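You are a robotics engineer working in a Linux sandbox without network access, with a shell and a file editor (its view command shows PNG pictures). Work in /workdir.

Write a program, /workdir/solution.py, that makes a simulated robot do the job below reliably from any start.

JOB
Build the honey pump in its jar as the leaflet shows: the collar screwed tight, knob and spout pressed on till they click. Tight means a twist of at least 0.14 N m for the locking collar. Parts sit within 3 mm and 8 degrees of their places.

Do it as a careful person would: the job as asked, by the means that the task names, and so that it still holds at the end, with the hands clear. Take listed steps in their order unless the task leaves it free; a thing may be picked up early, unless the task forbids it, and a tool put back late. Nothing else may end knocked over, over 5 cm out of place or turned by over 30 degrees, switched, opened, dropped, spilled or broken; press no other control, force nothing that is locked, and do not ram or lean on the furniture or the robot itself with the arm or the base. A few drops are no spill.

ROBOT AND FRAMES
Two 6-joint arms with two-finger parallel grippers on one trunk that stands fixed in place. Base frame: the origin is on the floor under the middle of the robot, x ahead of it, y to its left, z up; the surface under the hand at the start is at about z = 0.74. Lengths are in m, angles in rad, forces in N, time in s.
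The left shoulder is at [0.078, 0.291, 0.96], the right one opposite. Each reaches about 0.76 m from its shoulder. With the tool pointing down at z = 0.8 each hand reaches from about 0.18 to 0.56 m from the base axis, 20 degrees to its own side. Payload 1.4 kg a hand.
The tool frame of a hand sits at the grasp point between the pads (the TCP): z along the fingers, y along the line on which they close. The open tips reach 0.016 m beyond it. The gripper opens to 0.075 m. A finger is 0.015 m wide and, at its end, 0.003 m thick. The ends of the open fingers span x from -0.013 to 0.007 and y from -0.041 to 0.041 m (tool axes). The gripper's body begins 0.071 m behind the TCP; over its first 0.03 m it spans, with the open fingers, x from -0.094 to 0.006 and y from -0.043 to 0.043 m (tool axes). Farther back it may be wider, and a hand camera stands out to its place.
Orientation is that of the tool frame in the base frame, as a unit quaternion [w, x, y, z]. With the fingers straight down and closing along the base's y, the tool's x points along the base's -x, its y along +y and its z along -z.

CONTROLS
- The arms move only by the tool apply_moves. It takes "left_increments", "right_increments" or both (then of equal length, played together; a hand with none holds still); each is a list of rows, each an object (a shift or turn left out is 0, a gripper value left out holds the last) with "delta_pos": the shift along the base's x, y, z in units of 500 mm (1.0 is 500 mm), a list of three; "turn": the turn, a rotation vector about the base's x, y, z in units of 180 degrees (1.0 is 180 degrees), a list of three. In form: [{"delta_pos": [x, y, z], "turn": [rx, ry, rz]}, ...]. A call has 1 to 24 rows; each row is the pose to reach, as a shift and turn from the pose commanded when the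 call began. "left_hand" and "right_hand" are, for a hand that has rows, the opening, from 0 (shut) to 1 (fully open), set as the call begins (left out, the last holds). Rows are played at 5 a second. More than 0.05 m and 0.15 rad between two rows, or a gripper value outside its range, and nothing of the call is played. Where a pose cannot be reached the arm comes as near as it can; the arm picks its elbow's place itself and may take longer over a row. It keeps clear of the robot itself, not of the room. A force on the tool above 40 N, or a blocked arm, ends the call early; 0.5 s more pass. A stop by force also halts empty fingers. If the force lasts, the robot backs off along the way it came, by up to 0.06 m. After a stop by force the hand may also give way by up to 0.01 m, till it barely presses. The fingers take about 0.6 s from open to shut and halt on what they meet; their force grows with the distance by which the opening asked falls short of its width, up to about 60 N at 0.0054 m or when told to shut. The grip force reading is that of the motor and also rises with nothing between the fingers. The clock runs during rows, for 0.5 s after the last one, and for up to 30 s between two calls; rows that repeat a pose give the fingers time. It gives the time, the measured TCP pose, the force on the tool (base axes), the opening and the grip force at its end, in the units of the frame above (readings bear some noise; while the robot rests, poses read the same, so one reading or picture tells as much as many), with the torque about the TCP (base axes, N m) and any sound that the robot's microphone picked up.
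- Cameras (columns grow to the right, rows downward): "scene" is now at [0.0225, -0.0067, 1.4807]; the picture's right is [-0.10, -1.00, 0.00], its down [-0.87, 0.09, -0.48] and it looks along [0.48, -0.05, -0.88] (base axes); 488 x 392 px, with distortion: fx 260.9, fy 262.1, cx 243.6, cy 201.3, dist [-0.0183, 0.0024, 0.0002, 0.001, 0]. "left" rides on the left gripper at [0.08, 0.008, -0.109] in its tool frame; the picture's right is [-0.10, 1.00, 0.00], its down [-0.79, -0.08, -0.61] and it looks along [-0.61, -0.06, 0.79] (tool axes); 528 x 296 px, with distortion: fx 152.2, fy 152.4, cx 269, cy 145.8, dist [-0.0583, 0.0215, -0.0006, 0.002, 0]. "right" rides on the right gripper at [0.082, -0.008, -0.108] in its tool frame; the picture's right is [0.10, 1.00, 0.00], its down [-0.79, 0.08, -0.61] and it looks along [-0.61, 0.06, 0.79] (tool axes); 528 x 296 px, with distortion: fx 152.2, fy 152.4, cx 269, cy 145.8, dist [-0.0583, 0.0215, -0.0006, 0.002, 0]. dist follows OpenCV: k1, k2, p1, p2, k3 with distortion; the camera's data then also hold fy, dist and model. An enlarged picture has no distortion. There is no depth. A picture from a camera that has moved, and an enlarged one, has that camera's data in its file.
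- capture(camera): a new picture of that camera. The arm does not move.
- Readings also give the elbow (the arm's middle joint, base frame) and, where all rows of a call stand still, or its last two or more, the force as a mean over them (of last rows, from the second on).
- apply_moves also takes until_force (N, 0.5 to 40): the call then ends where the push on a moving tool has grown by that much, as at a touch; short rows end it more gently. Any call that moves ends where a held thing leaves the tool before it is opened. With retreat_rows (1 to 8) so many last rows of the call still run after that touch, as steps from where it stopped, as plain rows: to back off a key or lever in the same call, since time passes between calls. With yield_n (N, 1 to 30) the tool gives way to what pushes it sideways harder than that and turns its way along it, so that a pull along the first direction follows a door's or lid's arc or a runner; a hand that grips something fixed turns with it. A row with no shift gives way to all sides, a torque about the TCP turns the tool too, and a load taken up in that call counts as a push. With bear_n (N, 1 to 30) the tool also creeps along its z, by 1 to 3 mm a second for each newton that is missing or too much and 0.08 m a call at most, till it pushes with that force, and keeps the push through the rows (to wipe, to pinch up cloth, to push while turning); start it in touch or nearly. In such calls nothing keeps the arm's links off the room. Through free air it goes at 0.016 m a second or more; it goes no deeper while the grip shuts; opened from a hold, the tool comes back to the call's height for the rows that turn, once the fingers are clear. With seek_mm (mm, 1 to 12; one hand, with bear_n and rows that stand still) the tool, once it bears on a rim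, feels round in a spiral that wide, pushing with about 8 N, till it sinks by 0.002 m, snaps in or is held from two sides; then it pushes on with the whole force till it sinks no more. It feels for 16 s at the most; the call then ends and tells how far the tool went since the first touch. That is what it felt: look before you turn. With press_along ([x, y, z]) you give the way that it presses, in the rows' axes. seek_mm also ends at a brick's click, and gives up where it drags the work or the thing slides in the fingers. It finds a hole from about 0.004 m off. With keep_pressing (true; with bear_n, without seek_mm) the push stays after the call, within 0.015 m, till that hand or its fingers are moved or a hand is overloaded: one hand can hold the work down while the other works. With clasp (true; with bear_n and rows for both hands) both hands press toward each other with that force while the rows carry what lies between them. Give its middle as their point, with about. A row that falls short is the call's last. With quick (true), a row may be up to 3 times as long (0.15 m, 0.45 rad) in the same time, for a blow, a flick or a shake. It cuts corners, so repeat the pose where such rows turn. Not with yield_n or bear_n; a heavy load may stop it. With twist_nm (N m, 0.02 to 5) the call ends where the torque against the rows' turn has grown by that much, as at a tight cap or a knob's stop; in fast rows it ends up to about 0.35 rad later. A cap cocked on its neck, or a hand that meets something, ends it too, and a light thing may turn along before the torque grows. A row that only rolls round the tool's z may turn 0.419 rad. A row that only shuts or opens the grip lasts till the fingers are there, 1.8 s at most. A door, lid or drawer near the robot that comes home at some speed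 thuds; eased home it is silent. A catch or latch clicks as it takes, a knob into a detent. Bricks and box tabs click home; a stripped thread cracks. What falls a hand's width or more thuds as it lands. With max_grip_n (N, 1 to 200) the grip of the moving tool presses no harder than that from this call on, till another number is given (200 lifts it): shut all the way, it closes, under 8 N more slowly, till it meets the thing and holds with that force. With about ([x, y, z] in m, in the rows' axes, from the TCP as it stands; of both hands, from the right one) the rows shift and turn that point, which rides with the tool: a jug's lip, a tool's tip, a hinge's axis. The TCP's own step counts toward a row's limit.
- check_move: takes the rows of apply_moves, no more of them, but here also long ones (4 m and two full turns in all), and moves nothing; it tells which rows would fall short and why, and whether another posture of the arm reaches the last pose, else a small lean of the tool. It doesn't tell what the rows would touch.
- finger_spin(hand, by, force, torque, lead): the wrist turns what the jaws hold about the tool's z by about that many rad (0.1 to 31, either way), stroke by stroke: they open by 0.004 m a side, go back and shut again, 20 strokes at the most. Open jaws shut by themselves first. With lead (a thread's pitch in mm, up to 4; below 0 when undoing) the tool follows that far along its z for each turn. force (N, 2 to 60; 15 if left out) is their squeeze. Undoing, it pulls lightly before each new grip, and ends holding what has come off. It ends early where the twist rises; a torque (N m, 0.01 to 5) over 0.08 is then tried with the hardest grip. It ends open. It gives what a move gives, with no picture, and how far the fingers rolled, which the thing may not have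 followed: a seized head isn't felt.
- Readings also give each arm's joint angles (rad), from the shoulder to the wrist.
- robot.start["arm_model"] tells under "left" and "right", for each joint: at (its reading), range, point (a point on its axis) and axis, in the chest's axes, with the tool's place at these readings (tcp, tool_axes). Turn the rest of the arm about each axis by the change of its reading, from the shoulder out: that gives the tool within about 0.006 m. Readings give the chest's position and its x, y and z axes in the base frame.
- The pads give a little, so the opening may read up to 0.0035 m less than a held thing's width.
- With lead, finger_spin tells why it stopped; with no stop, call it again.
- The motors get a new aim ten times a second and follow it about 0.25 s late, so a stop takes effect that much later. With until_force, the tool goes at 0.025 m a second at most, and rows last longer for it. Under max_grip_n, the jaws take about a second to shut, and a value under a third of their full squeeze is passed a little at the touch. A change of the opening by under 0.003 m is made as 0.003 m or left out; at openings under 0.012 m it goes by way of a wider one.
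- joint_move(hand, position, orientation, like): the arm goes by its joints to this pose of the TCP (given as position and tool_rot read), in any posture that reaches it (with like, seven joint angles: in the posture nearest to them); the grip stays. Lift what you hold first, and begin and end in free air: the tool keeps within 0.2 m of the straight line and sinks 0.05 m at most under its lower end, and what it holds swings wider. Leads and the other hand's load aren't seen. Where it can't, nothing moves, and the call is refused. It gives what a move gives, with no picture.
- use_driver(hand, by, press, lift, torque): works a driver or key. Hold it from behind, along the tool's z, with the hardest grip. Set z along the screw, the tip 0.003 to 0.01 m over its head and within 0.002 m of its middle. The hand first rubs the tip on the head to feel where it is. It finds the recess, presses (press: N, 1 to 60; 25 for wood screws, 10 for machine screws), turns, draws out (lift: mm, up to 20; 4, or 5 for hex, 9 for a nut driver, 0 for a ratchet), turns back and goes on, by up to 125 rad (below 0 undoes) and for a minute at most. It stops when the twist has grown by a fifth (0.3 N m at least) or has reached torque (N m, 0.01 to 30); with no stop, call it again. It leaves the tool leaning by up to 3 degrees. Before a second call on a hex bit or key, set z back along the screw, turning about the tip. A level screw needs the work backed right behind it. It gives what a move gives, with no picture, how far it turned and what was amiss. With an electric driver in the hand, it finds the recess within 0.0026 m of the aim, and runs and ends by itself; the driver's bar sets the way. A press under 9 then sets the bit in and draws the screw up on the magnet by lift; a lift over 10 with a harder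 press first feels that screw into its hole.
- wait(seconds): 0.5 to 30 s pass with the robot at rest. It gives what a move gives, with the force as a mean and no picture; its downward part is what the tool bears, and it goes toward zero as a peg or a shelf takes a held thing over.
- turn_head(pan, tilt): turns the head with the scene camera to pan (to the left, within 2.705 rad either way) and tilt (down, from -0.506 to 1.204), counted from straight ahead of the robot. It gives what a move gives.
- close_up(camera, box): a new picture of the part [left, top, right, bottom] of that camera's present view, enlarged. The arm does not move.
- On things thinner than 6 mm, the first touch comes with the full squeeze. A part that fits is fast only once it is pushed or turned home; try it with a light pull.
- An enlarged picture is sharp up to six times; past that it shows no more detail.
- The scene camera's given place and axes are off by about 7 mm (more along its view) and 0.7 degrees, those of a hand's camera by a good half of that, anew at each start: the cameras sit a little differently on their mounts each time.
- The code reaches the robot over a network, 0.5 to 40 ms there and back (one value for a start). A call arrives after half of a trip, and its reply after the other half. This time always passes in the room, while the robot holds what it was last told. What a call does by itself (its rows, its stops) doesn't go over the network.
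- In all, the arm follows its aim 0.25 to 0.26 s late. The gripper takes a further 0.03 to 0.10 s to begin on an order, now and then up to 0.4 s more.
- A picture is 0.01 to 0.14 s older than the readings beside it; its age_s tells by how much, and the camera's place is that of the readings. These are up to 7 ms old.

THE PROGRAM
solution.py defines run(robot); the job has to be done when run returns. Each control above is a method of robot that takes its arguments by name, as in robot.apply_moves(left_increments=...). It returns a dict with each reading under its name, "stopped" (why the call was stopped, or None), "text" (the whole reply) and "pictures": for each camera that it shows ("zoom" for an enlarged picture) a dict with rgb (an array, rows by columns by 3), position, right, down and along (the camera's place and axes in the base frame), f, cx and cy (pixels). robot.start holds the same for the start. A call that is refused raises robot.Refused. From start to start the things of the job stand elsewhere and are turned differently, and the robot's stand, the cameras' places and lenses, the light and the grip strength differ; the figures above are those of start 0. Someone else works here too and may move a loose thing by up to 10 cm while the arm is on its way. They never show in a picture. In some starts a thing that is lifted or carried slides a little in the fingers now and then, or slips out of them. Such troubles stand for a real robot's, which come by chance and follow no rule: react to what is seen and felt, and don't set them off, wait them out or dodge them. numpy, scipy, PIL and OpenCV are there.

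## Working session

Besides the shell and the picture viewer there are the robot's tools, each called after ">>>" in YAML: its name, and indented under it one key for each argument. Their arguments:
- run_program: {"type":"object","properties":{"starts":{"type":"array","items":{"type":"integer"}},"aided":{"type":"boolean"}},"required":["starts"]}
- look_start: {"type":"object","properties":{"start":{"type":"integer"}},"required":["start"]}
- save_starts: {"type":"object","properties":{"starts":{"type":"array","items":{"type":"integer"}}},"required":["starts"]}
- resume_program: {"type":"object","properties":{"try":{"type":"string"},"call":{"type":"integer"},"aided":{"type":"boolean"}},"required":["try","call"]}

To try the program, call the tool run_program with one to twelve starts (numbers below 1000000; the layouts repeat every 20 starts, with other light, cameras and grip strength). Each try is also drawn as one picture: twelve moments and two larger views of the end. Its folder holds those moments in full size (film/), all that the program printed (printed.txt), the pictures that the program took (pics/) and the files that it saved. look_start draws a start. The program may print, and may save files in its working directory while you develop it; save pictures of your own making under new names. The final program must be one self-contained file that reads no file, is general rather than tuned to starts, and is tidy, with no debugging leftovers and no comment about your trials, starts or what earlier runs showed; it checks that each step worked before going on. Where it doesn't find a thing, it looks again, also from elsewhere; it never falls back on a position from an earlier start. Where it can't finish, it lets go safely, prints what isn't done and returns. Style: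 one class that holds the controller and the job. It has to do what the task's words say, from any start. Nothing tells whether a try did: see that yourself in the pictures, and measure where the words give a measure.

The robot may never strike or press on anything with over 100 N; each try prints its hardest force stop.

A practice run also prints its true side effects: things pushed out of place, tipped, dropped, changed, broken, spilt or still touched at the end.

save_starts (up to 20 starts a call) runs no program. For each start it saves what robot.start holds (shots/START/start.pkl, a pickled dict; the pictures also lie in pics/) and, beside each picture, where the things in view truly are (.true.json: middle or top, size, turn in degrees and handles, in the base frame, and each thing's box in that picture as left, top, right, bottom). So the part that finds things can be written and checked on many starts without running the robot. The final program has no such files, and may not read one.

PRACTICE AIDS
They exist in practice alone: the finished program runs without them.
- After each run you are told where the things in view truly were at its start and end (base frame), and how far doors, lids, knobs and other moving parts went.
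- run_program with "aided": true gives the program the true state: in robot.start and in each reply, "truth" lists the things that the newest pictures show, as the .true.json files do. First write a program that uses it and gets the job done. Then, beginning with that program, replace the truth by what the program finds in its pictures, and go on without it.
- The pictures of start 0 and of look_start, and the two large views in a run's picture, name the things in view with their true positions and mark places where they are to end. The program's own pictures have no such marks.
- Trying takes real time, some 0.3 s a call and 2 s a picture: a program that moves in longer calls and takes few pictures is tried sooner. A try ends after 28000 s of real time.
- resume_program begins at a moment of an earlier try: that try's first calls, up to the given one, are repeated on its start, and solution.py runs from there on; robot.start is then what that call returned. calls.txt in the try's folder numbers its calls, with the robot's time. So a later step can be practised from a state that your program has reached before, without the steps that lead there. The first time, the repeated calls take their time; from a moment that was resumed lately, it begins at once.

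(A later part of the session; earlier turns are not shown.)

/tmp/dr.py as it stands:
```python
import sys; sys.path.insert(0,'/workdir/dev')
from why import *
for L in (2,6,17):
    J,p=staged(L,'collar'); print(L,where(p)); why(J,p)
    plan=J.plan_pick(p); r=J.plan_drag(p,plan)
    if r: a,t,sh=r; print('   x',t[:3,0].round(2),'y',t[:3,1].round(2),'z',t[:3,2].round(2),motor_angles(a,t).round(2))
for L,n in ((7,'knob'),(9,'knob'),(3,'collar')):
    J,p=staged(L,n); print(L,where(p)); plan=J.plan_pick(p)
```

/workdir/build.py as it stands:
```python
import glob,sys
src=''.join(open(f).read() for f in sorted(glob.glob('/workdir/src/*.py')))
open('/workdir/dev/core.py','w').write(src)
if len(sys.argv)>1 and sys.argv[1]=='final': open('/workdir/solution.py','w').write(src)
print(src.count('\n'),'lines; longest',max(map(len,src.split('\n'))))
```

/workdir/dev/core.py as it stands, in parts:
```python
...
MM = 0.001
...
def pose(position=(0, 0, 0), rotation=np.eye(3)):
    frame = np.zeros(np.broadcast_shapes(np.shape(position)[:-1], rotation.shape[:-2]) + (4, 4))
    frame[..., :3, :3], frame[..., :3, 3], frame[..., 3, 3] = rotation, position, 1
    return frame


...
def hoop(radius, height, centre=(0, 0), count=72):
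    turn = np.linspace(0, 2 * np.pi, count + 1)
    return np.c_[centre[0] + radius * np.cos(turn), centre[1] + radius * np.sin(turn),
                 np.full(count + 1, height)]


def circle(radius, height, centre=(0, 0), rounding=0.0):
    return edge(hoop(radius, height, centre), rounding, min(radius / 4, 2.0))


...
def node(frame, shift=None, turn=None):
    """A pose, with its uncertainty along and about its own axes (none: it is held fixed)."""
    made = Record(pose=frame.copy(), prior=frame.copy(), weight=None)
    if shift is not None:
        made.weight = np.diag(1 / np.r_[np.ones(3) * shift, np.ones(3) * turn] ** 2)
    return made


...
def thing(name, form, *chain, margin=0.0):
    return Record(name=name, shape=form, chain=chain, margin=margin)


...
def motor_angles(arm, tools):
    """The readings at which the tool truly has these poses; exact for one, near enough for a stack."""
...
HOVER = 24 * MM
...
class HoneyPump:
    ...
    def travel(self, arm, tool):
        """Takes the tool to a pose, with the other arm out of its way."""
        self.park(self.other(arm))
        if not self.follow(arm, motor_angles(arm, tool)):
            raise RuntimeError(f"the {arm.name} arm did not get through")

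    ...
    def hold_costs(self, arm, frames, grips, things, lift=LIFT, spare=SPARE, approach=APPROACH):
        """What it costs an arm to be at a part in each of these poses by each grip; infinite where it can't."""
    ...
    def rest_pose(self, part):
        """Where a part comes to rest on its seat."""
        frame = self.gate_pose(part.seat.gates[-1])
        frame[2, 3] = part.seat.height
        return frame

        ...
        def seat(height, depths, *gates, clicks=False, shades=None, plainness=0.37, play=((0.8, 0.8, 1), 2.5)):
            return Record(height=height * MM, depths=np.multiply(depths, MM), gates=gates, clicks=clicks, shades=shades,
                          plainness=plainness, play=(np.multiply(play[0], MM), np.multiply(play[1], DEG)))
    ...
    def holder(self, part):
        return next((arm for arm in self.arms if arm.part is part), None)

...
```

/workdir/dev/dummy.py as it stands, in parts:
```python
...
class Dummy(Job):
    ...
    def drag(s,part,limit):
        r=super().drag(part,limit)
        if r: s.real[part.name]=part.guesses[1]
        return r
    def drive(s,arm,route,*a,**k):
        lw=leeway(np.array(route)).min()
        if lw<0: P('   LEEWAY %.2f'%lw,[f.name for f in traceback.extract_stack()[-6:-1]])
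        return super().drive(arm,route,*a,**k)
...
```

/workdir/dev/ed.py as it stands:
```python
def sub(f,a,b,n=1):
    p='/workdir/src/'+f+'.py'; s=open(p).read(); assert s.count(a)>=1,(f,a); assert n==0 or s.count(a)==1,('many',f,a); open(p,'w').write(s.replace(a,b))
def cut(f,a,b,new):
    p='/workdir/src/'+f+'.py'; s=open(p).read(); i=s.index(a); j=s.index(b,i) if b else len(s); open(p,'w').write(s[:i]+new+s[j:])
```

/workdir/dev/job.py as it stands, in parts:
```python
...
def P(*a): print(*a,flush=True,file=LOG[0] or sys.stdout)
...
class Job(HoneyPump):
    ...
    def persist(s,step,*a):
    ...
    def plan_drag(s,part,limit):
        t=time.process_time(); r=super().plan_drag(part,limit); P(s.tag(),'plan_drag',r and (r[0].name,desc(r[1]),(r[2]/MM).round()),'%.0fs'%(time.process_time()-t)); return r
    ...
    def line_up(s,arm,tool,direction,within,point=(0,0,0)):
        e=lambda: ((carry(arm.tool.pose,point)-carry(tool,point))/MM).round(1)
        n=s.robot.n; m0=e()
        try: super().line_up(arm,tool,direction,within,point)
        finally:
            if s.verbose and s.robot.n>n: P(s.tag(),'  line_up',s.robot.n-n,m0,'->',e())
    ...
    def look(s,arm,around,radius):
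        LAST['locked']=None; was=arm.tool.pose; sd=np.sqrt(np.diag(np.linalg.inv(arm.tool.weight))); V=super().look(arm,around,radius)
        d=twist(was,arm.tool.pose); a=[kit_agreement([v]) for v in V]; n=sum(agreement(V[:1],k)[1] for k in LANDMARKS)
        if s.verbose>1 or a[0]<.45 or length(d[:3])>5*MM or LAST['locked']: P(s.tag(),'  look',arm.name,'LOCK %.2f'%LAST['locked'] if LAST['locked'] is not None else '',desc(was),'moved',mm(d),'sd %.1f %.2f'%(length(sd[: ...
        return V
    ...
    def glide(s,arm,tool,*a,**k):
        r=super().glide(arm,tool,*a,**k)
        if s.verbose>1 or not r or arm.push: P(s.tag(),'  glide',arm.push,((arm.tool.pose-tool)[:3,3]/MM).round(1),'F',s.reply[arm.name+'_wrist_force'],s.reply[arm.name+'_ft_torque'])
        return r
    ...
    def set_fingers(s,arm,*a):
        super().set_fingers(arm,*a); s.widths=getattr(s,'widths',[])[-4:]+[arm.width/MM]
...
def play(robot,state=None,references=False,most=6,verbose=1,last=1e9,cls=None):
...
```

```bash
cd /workdir/dev; export OMP_NUM_THREADS=1 OPENBLAS_NUM_THREADS=1; cat > /tmp/e4.py <<'EOF'
import sys; sys.path.insert(0,'/workdir/dev')
from ed import sub, cut
sub('j_plan','''                costs = self.hold_costs(arm, np.eye(4), Record(tools=tips, widths=0.0), things, HOVER, 0, 0)
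''','''                costs = self.hold_costs(arm, np.eye(4), Record(tools=tips, widths=0.0), things, HOVER, 0, 0)
                costs += 2 / np.maximum(-tips[:, 2, 2] - tips[:, 2, 0].clip(0), 0.01)
''')
sub('j_plan','''        """The arm, the pose of its shut fingertips on a part, and a shift that betters a plan to take it; or None."""
''','''        """The arm, the pose of its shut fingertips on a part, and a shift that betters a plan to take it; or None.

        The steeper the fingers stand, the better they catch.
        """
''')
cut('k_handle','    def drag(','            part.guesses = list(pose','''    def drag(self, part, plan):
        """Draws a part to a better place with the shut fingertips on top of it; tells whether there was a way.

        The tips first rub a small circle, so that they drop into the part's hole if it has one.
        """
        way = self.plan_drag(part, plan)
        if way:
            arm, tool, shift = way
            self.set_fingers(arm, 0)
            self.travel(arm, pose(HOVER * Z) @ tool)
            self.look(arm, tool[:3, 3], 80 * MM)
            self.line_up(arm, pose(4 * MM * Z) @ tool, -Z, 1.5 * MM, 15 * MM * Z)
            self.glide(arm, pose(-2 * MM * Z) @ tool, 0.1)
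            arm.push = 2.0
            self.drive(arm, [motor_angles(arm, pose(spot * MM) @ tool) for spot in (*hoop(4, -2, count=8), -2 * Z)], 0.1)
            self.glide(arm, pose(shift - 2 * MM * Z) @ tool, 0.15)
            arm.push = 0.0
            self.glide(arm, pose(shift + HOVER * Z) @ tool)
''')
EOF
python3 /tmp/e4.py; cd ..; python3 build.py; cd dev; python3 /tmp/dr.py | grep -v "reach\|knob"
cat >> job.py <<'EOF'
class Only(Job):
    """builds only the named parts, fakes the others, and fetches the last one"""
    names=('body','lid','collar')
    def build(s):
        s.persist(s.find_kit); s.persist(s.find_parts)
        for p in s.parts:
            if p.name==s.names[-1]: s.persist(s.bring,p); P('FETCHED',bool(s.holder(p))); return
            if p.name in s.names:
                if not s.persist(s.install,p): return
            elif not p.done:
                if p.chain: s.fixtures.append(thing('left over',p.shape,*p.chain))
                p.chain=() if p.seat.shades else (node(s.rest_pose(p)),); p.done=True
EOF
```

```text
2105 lines; longest 123
2 [140.8 -21.5 -14. ] [-0.  0.  1.]
[0] plan collar left [inf inf] w 42.3 tilt 180 head 155  at [140.8 -21.5 -14. ] [-0.  0.  1.] 8s
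[0] plan_drag ('right', 'tilt 55 head 38', array([  -0., -120.,    0.])) 1s
   x [-0.59 -0.16 -0.79] y [-0.49  0.85  0.19] z [ 0.64  0.51 -0.58] [0.36 1.39 0.61 0.2  0.25 0.07]
6 [ 86.3 -56.6   0. ] [0. 0. 1.]
[0] plan collar right [22.95  8.51] w 42.3 tilt 25 head 60 SKEW25 at [ 86.3 -56.6   0. ] [0. 0. 1.] 10s
[0] plan_drag ('right', 'tilt 31 head 62', array([ -31., -116.,    0.])) 3s
   x [-0.88  0.47  0.  ] y [0.4  0.75 0.52] z [ 0.25  0.46 -0.85] [0.1  1.16 0.87 0.78 0.45 0.67]
17 [100.3 -57.5   0. ] [ 0. -0.  1.]
[0] plan collar left [inf inf] w 42.3 tilt 180 head 9  at [100.3 -57.5   0. ] [ 0. -0.  1.] 8s
[0] plan_drag ('right', 'tilt 51 head 43', array([ -60., -104.,    0.])) 2s
   x [-0.6   0.79  0.13] y [0.57 0.3  0.77] z [ 0.57  0.53 -0.63] [0.04 1.36 0.71 0.31 0.54 1.25]
7 [106.6 -38.1   3.1] [0.16 0.01 0.99]
9 [129.9 -47.7 -13.4] [ 0.1  -0.13  0.99]
3 [-182.5 -175.    -5. ] [-0.44 -0.01  0.9 ]
[0] plan collar left [8.01 4.33] w 42.3 tilt 47 head -134 SKEW0 at [-182.5 -175.    -5. ] [-0.44 -0.01  0.9 ] 12s
```

```bash
cd /workdir
cat > solution.py <<'EOF'
import sys; sys.path.insert(0,'/workdir/dev')
from job import *
def run(robot): play(robot,most=4,cls=Only)
EOF
cd dev; export OMP_NUM_THREADS=1 OPENBLAS_NUM_THREADS=1; timeout 500 python3 dummy.py 6 && ./dsum 6; (nohup nice -n 19 python3 dummy.py 0 1 2 3 4 5 7 8 9 10 11 12 13 14 15 16 17 18 19 > /tmp/dummies.txt 2>&1 &)
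```

```text
The pump is built.
6 real 43 sim 639 mem 187
== 6 [314] DONE install_spout t=0
[103] plan lid right [9. 0.66] w 48.8 tilt 31 head -41 at [46.6 -225.6 0. ] [0. -0. 138.8] 1s
[115] set_down True [16. -192. -1.] [-0. -0. -140.] 
[136] plan collar right [22.91 8.5 ] w 42.3 tilt 25 head 60 SKEW25 at [86.3 -56.6 0. ] [0. 0. 1.] 10s
[136] plan_drag ('right', 'tilt 31 head 62', array([-31., -116., 0.])) 3s
 press lever 52 most push 33 [0.48 0.74 1. 1.01 0.03 -0.04]
[285] plan spout right [12.45 0.83] w 25.0 tilt 22 head -73 at [-178.1 -120.5 6.4] [-74.9 -103.2 78.8] 7s
[297] set_down True [-161.4 -16. 14.6] [-23.3 132. -101.1] 
[298] plan spout right [6.05 1.03] w 25.0 tilt 38 head 110 at [-161.4 -16. 14.6] [-23.3 132. -101.1] 0s
 press lever 140 most push 24 [0.09 0.77 1.45 0.71 1.17 -1.33]
```

>>> run_program:
  starts: [26,37,22,46,57,97,86,42]

```text
start 26: the program ran to its end; ended at 565 s after 379 calls; force stops 0; side effects: hp collar is still touched; picture: runs/058_start26/film.png
truly, at the start (base frame, m): pump body middle [0.613, 0.1, 0.81], turned 26.0 degrees; valve ball middle [0.39, 0.12, 0.768], turned -90.0 degrees; valve ball middle [0.39, 0.03, 0.768], turned -90.0 degrees; pump spring middle [0.425, 0.157, 0.781], turned 116.0 degrees; pump plunger middle [0.538, 0.154, 0.796], turned 150.0 degrees; jar lid middle [0.562, -0.31, 0.768], turned 48.0 degrees; portion ring middle [0.423, -0.215, 0.759], turned 116.0 degrees; pump knob middle [0.376, -0.022, 0.766], turned 75.0 degrees; pump spout middle [0.341, -0.245, 0.76], turned -176.0 degrees; honey jar middle [0.515, -0.085, 0.799], turned -90.0 degrees; pump board middle [0.485, -0.085, 0.77], turned -90.0 degrees
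truly, at the end (base frame, m): pump body middle [0.515, -0.085, 0.814], turned -89.0 degrees; valve ball middle [0.39, 0.12, 0.768], turned -90.0 degrees; valve ball middle [0.39, 0.03, 0.768], turned -90.0 degrees; pump spring middle [0.425, 0.157, 0.781], turned 116.0 degrees; pump plunger middle [0.538, 0.154, 0.796], turned 150.0 degrees; jar lid middle [0.514, -0.084, 0.858], turned -89.0 degrees; portion ring middle [0.423, -0.215, 0.759], turned 116.0 degrees; locking collar middle [0.569, -0.198, 0.802], turned 78.0 degrees; pump knob middle [0.376, -0.022, 0.766], turned 75.0 degrees; pump spout middle [0.341, -0.245, 0.76], turned -176.0 degrees; honey jar middle [0.515, -0.085, 0.799], turned -90.0 degrees; pump board middle [0.485, -0.085, 0.77], turned -90.0 degrees; pump leaflet middle [0.818, -0.109, 0.873], turned -81.0 degrees; green staff t-shirt middle [0.5, -0.505, 0.784], its own corners (two of the hem, then the upper outer ends) [[0.404, -0.523, 0.742], [0.515, -0.489, 0.741], [0.406, -0.603, 0.749], [0.424, -0.443, 0.741]], the middle of its top edge [0.606, -0.535, 0.746], 12% lying open
Trouble: the fingers missed the part.
Trouble: the collar was not where it had been.
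real 1076 cpu 152 mem 766

start 37: the program ran to its end; ended at 642 s after 431 calls; force stops 0; side effects: none; picture: runs/058_start37/film.png
truly, at the start (base frame, m): pump body middle [0.635, 0.134, 0.81], turned -19.0 degrees; valve ball middle [0.49, 0.12, 0.768], turned -90.0 degrees; valve ball middle [0.49, 0.03, 0.768], turned -90.0 degrees; pump spring middle [0.507, 0.088, 0.781], turned -6.0 degrees; pump plunger middle [0.431, 0.158, 0.782], turned -89.0 degrees; jar lid middle [0.68, -0.29, 0.768], turned 137.0 degrees; portion ring middle [0.502, -0.236, 0.759], turned 96.0 degrees; pump knob middle [0.472, -0.036, 0.766], turned -31.0 degrees; pump spout middle [0.41, -0.193, 0.75], turned 171.0 degrees; pump board middle [0.585, -0.085, 0.77], turned -90.0 degrees; honey jar middle [0.615, -0.085, 0.799], turned -90.0 degrees
truly, at the end (base frame, m): pump body middle [0.615, -0.086, 0.814], turned -89.0 degrees; valve ball middle [0.49, 0.12, 0.768], turned -90.0 degrees; valve ball middle [0.49, 0.03, 0.768], turned -90.0 degrees; pump spring middle [0.507, 0.088, 0.781], turned -6.0 degrees; pump plunger middle [0.431, 0.158, 0.782], turned -89.0 degrees; jar lid middle [0.614, -0.085, 0.858], turned -90.0 degrees; portion ring middle [0.502, -0.236, 0.759], turned 96.0 degrees; locking collar middle [0.695, -0.167, 0.776], turned 126.0 degrees; pump knob middle [0.472, -0.036, 0.766], turned -31.0 degrees; pump spout middle [0.41, -0.193, 0.75], turned 171.0 degrees; honey jar middle [0.615, -0.085, 0.799], turned -90.0 degrees; pump board middle [0.585, -0.085, 0.77], turned -90.0 degrees; pump leaflet middle [0.921, -0.155, 0.873], turned -98.0 degrees; green staff t-shirt middle [0.6, -0.505, 0.784], its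 own corners (two of the hem, then the upper outer ends) [[0.504, -0.523, 0.742], [0.615, -0.489, 0.741], [0.506, -0.603, 0.749], [0.524, -0.443, 0.741]], the middle of its top edge [0.706, -0.535, 0.746], 12% lying open
Trouble: the right hand has met something.
Trouble: no hand can get at the collar.
Trouble: no hand can get at the collar.
Trouble: no hand can get at the collar.
CRASH KeyError('too many troubles')
real 1326 cpu 166 mem 766

start 22: the program ran to its end; ended at 606 s after 420 calls; force stops 0; side effects: hp collar is still touched; picture: runs/058_start22/film.png
truly, at the start (base frame, m): pump body middle [0.559, 0.221, 0.81], turned -114.0 degrees; valve ball middle [0.44, 0.22, 0.768], turned -90.0 degrees; valve ball middle [0.44, 0.13, 0.768], turned -90.0 degrees; pump spring middle [0.705, 0.209, 0.751], turned -91.0 degrees; pump plunger middle [0.403, 0.265, 0.796], turned -58.0 degrees; jar lid middle [0.639, -0.198, 0.768], turned -26.0 degrees; portion ring middle [0.524, -0.216, 0.759], turned -84.0 degrees; locking collar middle [0.705, -0.007, 0.753], turned -107.0 degrees; pump knob middle [0.385, 0.033, 0.761], turned -26.0 degrees; pump spout middle [0.471, 0.006, 0.766], turned 18.0 degrees; green staff t-shirt middle [0.55, -0.405, 0.784], its own corners (two of the hem, then the upper outer ends) [[0.454, -0.423, 0.742], [0.565, -0.389, 0.741], [0.456, -0.503, 0.749], [0.474, -0.343, 0.741]], the middle of its top edge [0.656, -0.435, 0.746], 12% lying open; honey jar middle [0.565, 0.015, 0.799], turned -90.0 degrees; pump board middle [0.535, 0.015, 0.77], turned -90.0 degrees
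truly, at the end (base frame, m): pump body middle [0.564, 0.016, 0.814], turned -90.0 degrees; pump spring middle [0.707, 0.209, 0.751], turned -90.0 degrees; pump plunger middle [0.403, 0.265, 0.796], turned -58.0 degrees; jar lid middle [0.564, 0.016, 0.858], turned -90.0 degrees; portion ring middle [0.524, -0.216, 0.759], turned -84.0 degrees; locking collar middle [0.692, -0.12, 0.781], turned -103.0 degrees; pump knob middle [0.384, 0.033, 0.761], turned -26.0 degrees; pump spout middle [0.471, 0.006, 0.766], turned 18.0 degrees; honey jar middle [0.565, 0.015, 0.799], turned -90.0 degrees; pump leaflet middle [0.886, -0.058, 0.873], turned -95.0 degrees; pump board middle [0.535, 0.015, 0.77], turned -90.0 degrees; green staff t-shirt middle [0.55, -0.405, 0.784], its own corners (two of the hem, then the upper outer ends) [[0.454, -0.423, 0.742], [0.565, -0.389, 0.741], [0.456, -0.503, 0.749], [0.474, -0.343, 0.741]], the middle of its top edge [0.656, -0.435, 0.746], 12% lying open
Trouble: the body slipped out of the fingers.
Trouble: the body slipped out of the fingers.
Trouble: the lid was not where it had been.
real 1073 cpu 146 mem 758

start 46: the program ran to its end; ended at 530 s after 362 calls; force stops 0; side effects: hp collar is still touched; picture: runs/058_start46/film.png
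truly, at the start (base frame, m): pump body middle [0.613, 0.1, 0.81], turned 26.0 degrees; valve ball middle [0.39, 0.12, 0.768], turned -90.0 degrees; valve ball middle [0.39, 0.03, 0.768], turned -90.0 degrees; pump spring middle [0.425, 0.157, 0.781], turned 116.0 degrees; pump plunger middle [0.538, 0.154, 0.796], turned 150.0 degrees; jar lid middle [0.562, -0.31, 0.768], turned 48.0 degrees; portion ring middle [0.423, -0.215, 0.759], turned 116.0 degrees; pump knob middle [0.376, -0.022, 0.766], turned 75.0 degrees; pump spout middle [0.341, -0.245, 0.76], turned -176.0 degrees; honey jar middle [0.515, -0.085, 0.799], turned -90.0 degrees; pump board middle [0.485, -0.085, 0.77], turned -90.0 degrees
truly, at the end (base frame, m): pump body middle [0.516, -0.086, 0.814], turned -90.0 degrees; valve ball middle [0.39, 0.12, 0.768], turned -90.0 degrees; valve ball middle [0.39, 0.03, 0.768], turned -90.0 degrees; pump spring middle [0.425, 0.157, 0.781], turned 116.0 degrees; pump plunger middle [0.538, 0.154, 0.796], turned 150.0 degrees; jar lid middle [0.517, -0.086, 0.858], turned -90.0 degrees; portion ring middle [0.423, -0.215, 0.759], turned 116.0 degrees; locking collar middle [0.575, -0.199, 0.811], turned -35.0 degrees; pump knob middle [0.376, -0.022, 0.766], turned 75.0 degrees; honey jar middle [0.515, -0.085, 0.799], turned -90.0 degrees; pump board middle [0.485, -0.085, 0.77], turned -90.0 degrees; pump leaflet middle [0.818, -0.109, 0.873], turned -81.0 degrees; green staff t-shirt middle [0.5, -0.505, 0.784], its own corners (two of the hem, then the upper outer ends) [[0.404, -0.523, 0.742], [0.515, -0.489, 0.741], [0.406, -0.603, 0.749], [0.424, -0.443, 0.741]], the middle of its top edge [0.606, -0.535, 0.746], 12% lying open
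Trouble: the collar was not where it had been.
real 1030 cpu 144 mem 765

start 57: the program ran to its end; ended at 489 s after 354 calls; force stops 0; side effects: hp collar is still touched; picture: runs/058_start57/film.png
truly, at the start (base frame, m): pump body middle [0.635, 0.134, 0.81], turned -19.0 degrees; valve ball middle [0.49, 0.12, 0.768], turned -90.0 degrees; valve ball middle [0.49, 0.03, 0.768], turned -90.0 degrees; pump spring middle [0.507, 0.088, 0.781], turned -6.0 degrees; pump plunger middle [0.431, 0.158, 0.782], turned -89.0 degrees; jar lid middle [0.68, -0.29, 0.768], turned 137.0 degrees; portion ring middle [0.502, -0.236, 0.759], turned 96.0 degrees; locking collar middle [0.715, -0.143, 0.767], turned -151.0 degrees; pump knob middle [0.472, -0.036, 0.766], turned -31.0 degrees; pump spout middle [0.41, -0.193, 0.75], turned 171.0 degrees; green staff t-shirt middle [0.6, -0.505, 0.784], its own corners (two of the hem, then the upper outer ends) [[0.504, -0.523, 0.742], [0.615, -0.489, 0.741], [0.506, -0.603, 0.749], [0.524, -0.443, 0.741]], the middle of its top edge [0.706, -0.535, 0.746], 12% lying open
truly, at the end (base frame, m): pump body middle [0.614, -0.084, 0.814], turned -89.0 degrees; valve ball middle [0.49, 0.12, 0.768], turned -90.0 degrees; valve ball middle [0.49, 0.03, 0.768], turned -90.0 degrees; pump spring middle [0.507, 0.088, 0.781], turned -6.0 degrees; pump plunger middle [0.431, 0.158, 0.782], turned -89.0 degrees; jar lid middle [0.614, -0.083, 0.858], turned -90.0 degrees; portion ring middle [0.502, -0.236, 0.759], turned 96.0 degrees; locking collar middle [0.683, -0.187, 0.798], turned -154.0 degrees; pump knob middle [0.472, -0.036, 0.766], turned -31.0 degrees; pump spout middle [0.41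, -0.193, 0.75], turned 171.0 degrees; honey jar middle [0.614, -0.085, 0.799], turned -90.0 degrees; pump board middle [0.585, -0.085, 0.77], turned -90.0 degrees; pump leaflet middle [0.921, -0.155, 0.873], turned -98.0 degrees; green staff t-shirt middle [0.6, -0.505, 0.784], its own corners (two of the hem, then the upper outer ends) [[0.504, -0.523, 0.742], [0.615, -0.489, 0.741], [0.506, -0.603, 0.749], [0.524, -0.443, 0.741]], the middle of its top edge [0.706, -0.535, 0.746], 12% lying open
real 1091 cpu 94 mem 796

start 97: the program ran to its end; ended at 588 s after 402 calls; force stops 0; side effects: hp collar is still touched; picture: runs/058_start97/film.png
truly, at the start (base frame, m): pump body middle [0.635, 0.134, 0.81], turned -19.0 degrees; valve ball middle [0.49, 0.12, 0.768], turned -90.0 degrees; valve ball middle [0.49, 0.03, 0.768], turned -90.0 degrees; pump spring middle [0.507, 0.088, 0.781], turned -6.0 degrees; pump plunger middle [0.431, 0.158, 0.782], turned -89.0 degrees; jar lid middle [0.68, -0.29, 0.768], turned 137.0 degrees; portion ring middle [0.502, -0.236, 0.759], turned 96.0 degrees; pump knob middle [0.472, -0.036, 0.766], turned -31.0 degrees; pump spout middle [0.41, -0.193, 0.75], turned 171.0 degrees; pump board middle [0.585, -0.085, 0.77], turned -90.0 degrees; honey jar middle [0.615, -0.085, 0.799], turned -90.0 degrees
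truly, at the end (base frame, m): pump body middle [0.614, -0.086, 0.814], turned -89.0 degrees; valve ball middle [0.49, 0.12, 0.768], turned -90.0 degrees; valve ball middle [0.49, 0.03, 0.768], turned -90.0 degrees; pump spring middle [0.507, 0.088, 0.781], turned -6.0 degrees; pump plunger middle [0.431, 0.158, 0.782], turned -89.0 degrees; jar lid middle [0.614, -0.086, 0.858], turned -89.0 degrees; portion ring middle [0.502, -0.236, 0.759], turned 96.0 degrees; locking collar middle [0.651, -0.239, 0.8], turned -154.0 degrees; pump knob middle [0.472, -0.036, 0.766], turned -31.0 degrees; pump spout middle [0.41, -0.193, 0.75], turned 171.0 degrees; honey jar middle [0.615, -0.085, 0.799], turned -90.0 degrees; pump board middle [0.585, -0.085, 0.77], turned -90.0 degrees; green staff t-shirt middle [0.6, -0.505, 0.784], its own corners (two of the hem, then the upper outer ends) [[0.504, -0.523, 0.742], [0.615, -0.489, 0.741], [0.506, -0.603, 0.749], [0.524, -0.443, 0.741]], the middle of its top edge [0.706, -0.535, 0.746], 12% lying open; pump leaflet middle [0.921, -0.155, 0.873], turned -98.0 degrees
Trouble: the body slipped out of the fingers.
Trouble: the body was not where it had been.
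real 1226 cpu 125 mem 795

start 86: the program ran to its end; ended at 403 s after 278 calls; force stops 0; side effects: hp collar is still touched; picture: runs/058_start86/film.png
truly, at the start (base frame, m): pump body middle [0.613, 0.1, 0.81], turned 26.0 degrees; valve ball middle [0.39, 0.12, 0.768], turned -90.0 degrees; valve ball middle [0.39, 0.03, 0.768], turned -90.0 degrees; pump spring middle [0.425, 0.157, 0.781], turned 116.0 degrees; pump plunger middle [0.538, 0.154, 0.796], turned 150.0 degrees; jar lid middle [0.562, -0.31, 0.768], turned 48.0 degrees; portion ring middle [0.423, -0.215, 0.759], turned 116.0 degrees; pump knob middle [0.376, -0.022, 0.766], turned 75.0 degrees; pump spout middle [0.341, -0.245, 0.76], turned -176.0 degrees; honey jar middle [0.515, -0.085, 0.799], turned -90.0 degrees; pump board middle [0.485, -0.085, 0.77], turned -90.0 degrees
truly, at the end (base frame, m): pump body middle [0.515, -0.084, 0.814], turned -89.0 degrees; valve ball middle [0.39, 0.12, 0.768], turned -90.0 degrees; valve ball middle [0.39, 0.03, 0.768], turned -90.0 degrees; pump spring middle [0.425, 0.157, 0.781], turned 116.0 degrees; pump plunger middle [0.538, 0.154, 0.796], turned 150.0 degrees; jar lid middle [0.515, -0.084, 0.858], turned -90.0 degrees; portion ring middle [0.423, -0.215, 0.759], turned 116.0 degrees; locking collar middle [0.587, -0.181, 0.803], turned 86.0 degrees; pump knob middle [0.376, -0.022, 0.766], turned 75.0 degrees; pump spout middle [0.341, -0.245, 0.76], turned -176.0 degrees; honey jar middle [0.515, -0.085, 0.799], turned -90.0 degrees; pump board middle [0.485, -0.085, 0.77], turned -90.0 degrees; pump leaflet middle [0.818, -0.109, 0.873], turned -81.0 degrees; green staff t-shirt middle [0.5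, -0.505, 0.784], its own corners (two of the hem, then the upper outer ends) [[0.404, -0.523, 0.742], [0.515, -0.489, 0.741], [0.406, -0.603, 0.749], [0.424, -0.443, 0.741]], the middle of its top edge [0.606, -0.535, 0.746], 12% lying open
real 823 cpu 115 mem 758

start 42: the program ran to its end; ended at 376 s after 262 calls; force stops 0; side effects: hp collar is still touched; picture: runs/058_start42/film.png
truly, at the start (base frame, m): pump body middle [0.559, 0.221, 0.81], turned -114.0 degrees; valve ball middle [0.44, 0.22, 0.768], turned -90.0 degrees; valve ball middle [0.44, 0.13, 0.768], turned -90.0 degrees; pump spring middle [0.705, 0.209, 0.751], turned -91.0 degrees; pump plunger middle [0.403, 0.265, 0.796], turned -58.0 degrees; jar lid middle [0.639, -0.198, 0.768], turned -26.0 degrees; portion ring middle [0.524, -0.216, 0.759], turned -84.0 degrees; locking collar middle [0.705, -0.007, 0.753], turned -107.0 degrees; pump knob middle [0.385, 0.033, 0.761], turned -26.0 degrees; pump spout middle [0.471, 0.006, 0.766], turned 18.0 degrees; pump board middle [0.535, 0.015, 0.77], turned -90.0 degrees; honey jar middle [0.565, 0.015, 0.799], turned -90.0 degrees
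truly, at the end (base frame, m): pump body middle [0.564, 0.016, 0.814], turned -90.0 degrees; pump spring middle [0.705, 0.209, 0.751], turned -91.0 degrees; pump plunger middle [0.403, 0.265, 0.796], turned -58.0 degrees; jar lid middle [0.564, 0.016, 0.858], turned -90.0 degrees; portion ring middle [0.524, -0.216, 0.759], turned -84.0 degrees; locking collar middle [0.694, -0.123, 0.78], turned -106.0 degrees; pump knob middle [0.384, 0.033, 0.761], turned -25.0 degrees; pump spout middle [0.471, 0.006, 0.766], turned 18.0 degrees; honey jar middle [0.565, 0.015, 0.799], turned -90.0 degrees; pump leaflet middle [0.886, -0.058, 0.873], turned -95.0 degrees; pump board middle [0.535, 0.015, 0.77], turned -90.0 degrees; green staff t-shirt middle [0.55, -0.405, 0.784], its own corners (two of the hem, then the upper outer ends) [[0.454, -0.423, 0.742], [0.565, -0.389, 0.741], [0.456, -0.503, 0.749], [0.474, -0.343, 0.741]], the middle of its top edge [0.656, -0.435, 0.746], 12% lying open
real 809 cpu 85 mem 765
```

```bash
cd /workdir; cat /tmp/dummies.txt; for s in 37 26 46; do echo "=== $s"; ./lg 058_start$s 0 9999 170 | sed -n '/DONE install_lid/,$p' | grep -v "^Trace\|^Key\|^Runt\|^During" | head -36; done
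```

```text
The pump is built.
0 real 34 sim 572 mem 188
The pump is built.
1 real 48 sim 637 mem 188
The pump is built.
2 real 52 sim 635 mem 188
The pump is built.
3 real 184 sim 572 mem 192
The pump is built.
4 real 54 sim 598 mem 194
The pump is built.
5 real 36 sim 570 mem 194
The pump is built.
7 real 42 sim 564 mem 194
The pump is built.
8 real 82 sim 555 mem 194
The pump is built.
9 real 38 sim 567 mem 194
The pump is built.
10 real 38 sim 567 mem 194
The pump is built.
11 real 23 sim 506 mem 194
The pump is built.
12 real 43 sim 588 mem 202
The pump is built.
13 real 90 sim 608 mem 202
The pump is built.
14 real 53 sim 580 mem 202
The pump is built.
15 real 26 sim 559 mem 202
The pump is built.
16 real 89 sim 592 mem 209
The pump is built.
17 real 49 sim 683 mem 209
The pump is built.
18 real 46 sim 554 mem 209
The pump is built.
19 real 16 sim 527 mem 209
=== 37
[308] DONE install_lid t=382
[317] confirm collar right 0.35 agree 0.43 0.7/0 [0.2 0.1 0. 0. 0. 134.4]
[317] plan collar left [inf inf] w 42.3 tilt 180 head -175 at [100.6 -58.4 0.] [-0. 0. 1.] 7s
[317] plan_drag ('right', 'tilt 53 head 38', array([-60., -104., 0.])) 2s
[322] look right LOCK 0.09 tilt 53 head 38 moved [0. -0.2 0.1 0. 0. -0.] sd 1.5 0.26 kit 0.05 0.01 n 8 [0.04 1.38 0.64 0.36 0.49 1.39]
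[325] line_up 3 [-0.1 -3.2 21.3] -> [0.8 -0.3 -2.2]
[330] glide 2.0 [-7.7 5.5 -21.3] F [3.0, 0.2, -0.7] [0.01, 0.01, -0.01]
[356] survey 8 coll 0.24 1.3/0 | ring 1.72 1.0/0 | knob 1.91 0.6/0 | spou 0.40 2.7/-3
[360] confirm collar right 0.31 agree 0.41 1.3/0 [-0.2 -0.5 -0. 0. 0. 74.4]
[360] plan collar left [inf inf] w 42.3 tilt 180 head -101 at [99.3 -59.1 0.] [-0. 0. 1.] 9s
[360] plan_drag ('right', 'tilt 53 head 38', array([-60., -104., 0.])) 2s
[366] look right LOCK 0.07 tilt 54 head 37 moved [0.2 -1.1 0.5 0.1 0.1 0.] sd 1.5 0.27 kit 0.04 0.01 n 7 [0.05 1.36 0.68 0.32 0.49 1.38]
[369] line_up 3 [1.6 1.1 22.2] -> [0.7 -0.5 0.5]
[374] glide 2.0 [-8.3 1.1 -21.6] F [2.1, 0.2, -1.6] [0.01, 0.04, 0.0]
[400] survey 8 coll 0.20 31.8/90 | ring 1.60 1.1/0 | knob 1.89 0.6/0 | spou 0.53 2.7/-3
[404] confirm collar right 0.24 agree 0.34 31.7/90 [-0.1 -0.2 -0.2 0.5 -0.3 -0.1]
[404] plan collar left [inf inf] w 42.3 tilt 90 head -145 at [91.4 -74.4 21.1] [-0.82 -0.58 0.] 9s
[404] plan_drag None 0s
[404] TROUBLE bring_collar RuntimeError('no hand can get at the collar') pick < bring
[413] confirm collar right 0.29 agree 0.33 31.4/90 [0.1 0.2 -0.3 0. -0. -0.2]
[413] plan collar left [inf inf] w 42.3 tilt 90 head -145 at [91.5 -74.1 21.1] [-0.82 -0.58 0.] 9s
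[413] plan_drag None 0s
[413] TROUBLE bring_collar RuntimeError('no hand can get at the collar') pick < bring
[422] confirm collar right 0.27 agree 0.37 31.2/90 [0.1 0.2 -0.2 0.2 -0.1 -0.1]
[422] plan collar left [inf inf] w 42.3 tilt 90 head -144 at [91.6 -73.8 21.1] [-0.81 -0.58 0.] 8s
[422] plan_drag None 0s
[422] TROUBLE bring_collar RuntimeError('no hand can get at the collar') pick < bring
[431] confirm collar right 0.30 agree 0.41 31.1/90 [0.1 0.2 -0. -0.1 -0.2 163.2]
[431] plan collar left [inf inf] w 42.3 tilt 90 head -144 at [91.5 -73.6 21.1] [-0.81 -0.58 0.] 8s
[431] plan_drag None 0s
[431] TROUBLE bring_collar RuntimeError('no hand can get at the collar') pick < bring
=== 26
[202] DONE install_lid t=244
[211] confirm collar right 0.26 agree 0.32 [-0.2 0.3 -0. 0. 0. 169.8]
[211] plan collar right [24.57 9.1] w 42.3 tilt 25 head 53 SKEW25 at [86.5 -56.2 0.] [-0. -0. 1.] 11s
[211] plan_drag ('right', 'tilt 31 head 61', array([-31., -116., 0.])) 3s
[218] line_up 2 [3.6 0.2 21.9] -> [-0.4 -0.5 -0.8]
[223] glide 2.0 [-5.8 -1.8 -11.8] F [0.3, 0.0, -0.4] [-0.04, 0.01, -0.02]
[249] survey 8 coll 0.41 True | ring 1.64 1.4/0 | knob 2.00 0.7/0 | spou 0.54 2.0/-3
[253] confirm collar right 0.32 agree 0.47 [0.1 -0. 0. -0. -0. -0.1]
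[253] plan collar right [11.26 6.09] w 42.3 tilt 39 head 88 SKEW14 at [80.7 -80.2 0.] [-0. 0. 1.] 10s
[258] confirm collar right 0.31 agree 0.60 [0.4 0.1 -0. 0. 0. -0.]
[268] line_up 8 [-0.1 0.9 7.] -> [0.4 -2.8 -2.8]
[272] grasp 42.3 -> [46. 45.8 55.8] 0N
[272] TROUBLE bring_collar RuntimeError('the fingers missed the part') grasp < pick < bring
[284] confirm collar right 0.24 agree 0.38 [-0.1 -0.2 0. 0. -0. -0.1]
[284] plan collar right [14.65 5.07] w 42.3 tilt 16 head 16 SKEW14 at [80.8 -80.5 0.] [-0. 0. 1.] 10s
[290] confirm collar right 0.00 agree 0.00 GONE
[290] TROUBLE bring_collar RuntimeError('the collar was not where it had been') pick < bring
[319] survey 9 coll 0.55 True | ring 1.64 1.4/0 | knob 2.01 0.7/0 | spou 0.63 2.1/-2
[323] confirm collar right 0.28 agree 0.46 [-0. 0.2 -0. 0. 0. -47.5]
[323] plan collar right [19.35 9.23] w 42.3 tilt 32 head 91 SKEW14 at [80.3 -80.2 0.] [0. -0. 1.] 10s
[323] plan_drag ('right', 'tilt 32 head 50', array([-60., -104., 0.])) 3s
[330] line_up 2 [-0. 0.5 22.2] -> [0.1 0.5 0.3]
[335] glide 2.0 [-4.3 -1. -11.6] F [2.5, 0.2, -0.6] [-0.01, 0.0, 0.02]
[361] survey 8 coll 0.83 True | ring 1.66 1.4/0 | knob 2.01 0.7/0 | spou 0.62 2.1/-3
[365] confirm collar right 0.33 agree 0.53 [-0.1 -0.1 -0. 0. 0. 0.1]
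[365] plan collar right [2. 0.98] w 42.3 tilt 45 head 68 at [59. -112.3 0.] [0. 0. 1.] 0s
[370] confirm collar right 0.18 agree 0.34 [-0. -0. -0. -0. 0. 0.2]
[374] grasp 42.3 -> [42.2 41.8] 51N
[379] measure collar slip [-1.3 0. -0.5 -0.1 -0.1 0.1] at [54.4 -113.3 36.4] [1.2 0.4] agree [0.7 0.8]
[379] DONE bring_collar t=565
FETCHED True
=== 46
[215] DONE install_lid t=261
[224] confirm collar right 0.26 agree 0.35 [0.1 -0.1 0. 0. -0. 0.4]
[224] plan collar right [27.37 10.07] w 42.3 tilt 25 head 52 SKEW25 at [86.5 -56.4 0.] [0. -0. 1.] 11s
[224] plan_drag ('right', 'tilt 32 head 60', array([-31., -116., 0.])) 3s
[232] line_up 3 [3.6 -2.4 24.] -> [0.9 -0.7 1.5]
[237] glide 2.0 [-4.1 2.5 -12.3] F [2.2, 0.2, -0.6] [0.0, -0.01, -0.02]
[263] survey 8 coll 0.27 True | ring 1.52 0.9/0 | knob 1.82 0.6/0 | spou 0.27 2.0/-3
[267] confirm collar right 0.26 agree 0.39 [-0.1 -0.2 0. -0. 0. -48.8]
[267] plan collar right [16.09 5.77] w 42.3 tilt 16 head 26 SKEW14 at [81.9 -76.6 0.] [0. -0. 1.] 10s
[272] look right LOCK 0.32 tilt 16 head 29 moved [-0.5 0.4 -0.3 -0.1 -0.1 -0.] sd 1.2 0.25 kit 0.32 0.04 n 33 [0.18 1.21 0.56 1.11 0.07 0.81]
[272] confirm collar right 0.01 agree 0.00 GONE
[272] TROUBLE bring_collar RuntimeError('the collar was not where it had been') pick < bring
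[301] survey 9 coll 0.44 True | ring 1.51 0.9/0 | knob 1.91 0.6/0 | spou 0.30 2.1/-2
[305] confirm collar right 0.28 agree 0.41 [-0.1 -0. -0. -0. 0. -0.1]
[305] plan collar right [17.56 8.63] w 42.3 tilt 37 head 90 SKEW25 at [81.8 -76.8 0.] [-0. 0. 1.] 11s
[305] plan_drag ('right', 'tilt 33 head 54', array([-60., -104., 0.])) 4s
[311] line_up 1 [-2.5 -0.2 18.9] -> [0.6 -1.2 0.1]
[316] glide 2.0 [-4.9 -0. -12.2] F [2.3, -0.1, -1.3] [0.0, 0.01, -0.02]
[342] survey 8 coll 0.18 True | ring 1.50 0.9/0 | knob 1.84 0.6/0 | spou 0.25 2.2/-3
[346] confirm collar right 0.30 agree 0.39 [0.2 -0.2 -0.2 -0.2 -0.3 10.]
[346] plan collar right [3.18 0.84] w 42.3 tilt 45 head 52 at [75. -103. 21.1] [-0.64 -0.77 0.] 0s
[351] confirm collar right 0.24 agree 0.32 [0.8 -0.7 0.3 -1. -1.1 -0.1]
[355] line_up 2 [0.9 -0.1 2.6] -> [-0.5 0.4 -0.4]
[357] grasp 42.3 -> [42.4 41.7] 51N
[362] measure collar slip [0.2 0.1 -1.7 0.6 -0.2 0.6] at [67.8 -103.7 57.7] [-36. -44.6] agree [0.84 0.]
[362] DONE bring_collar t=530
FETCHED True
```

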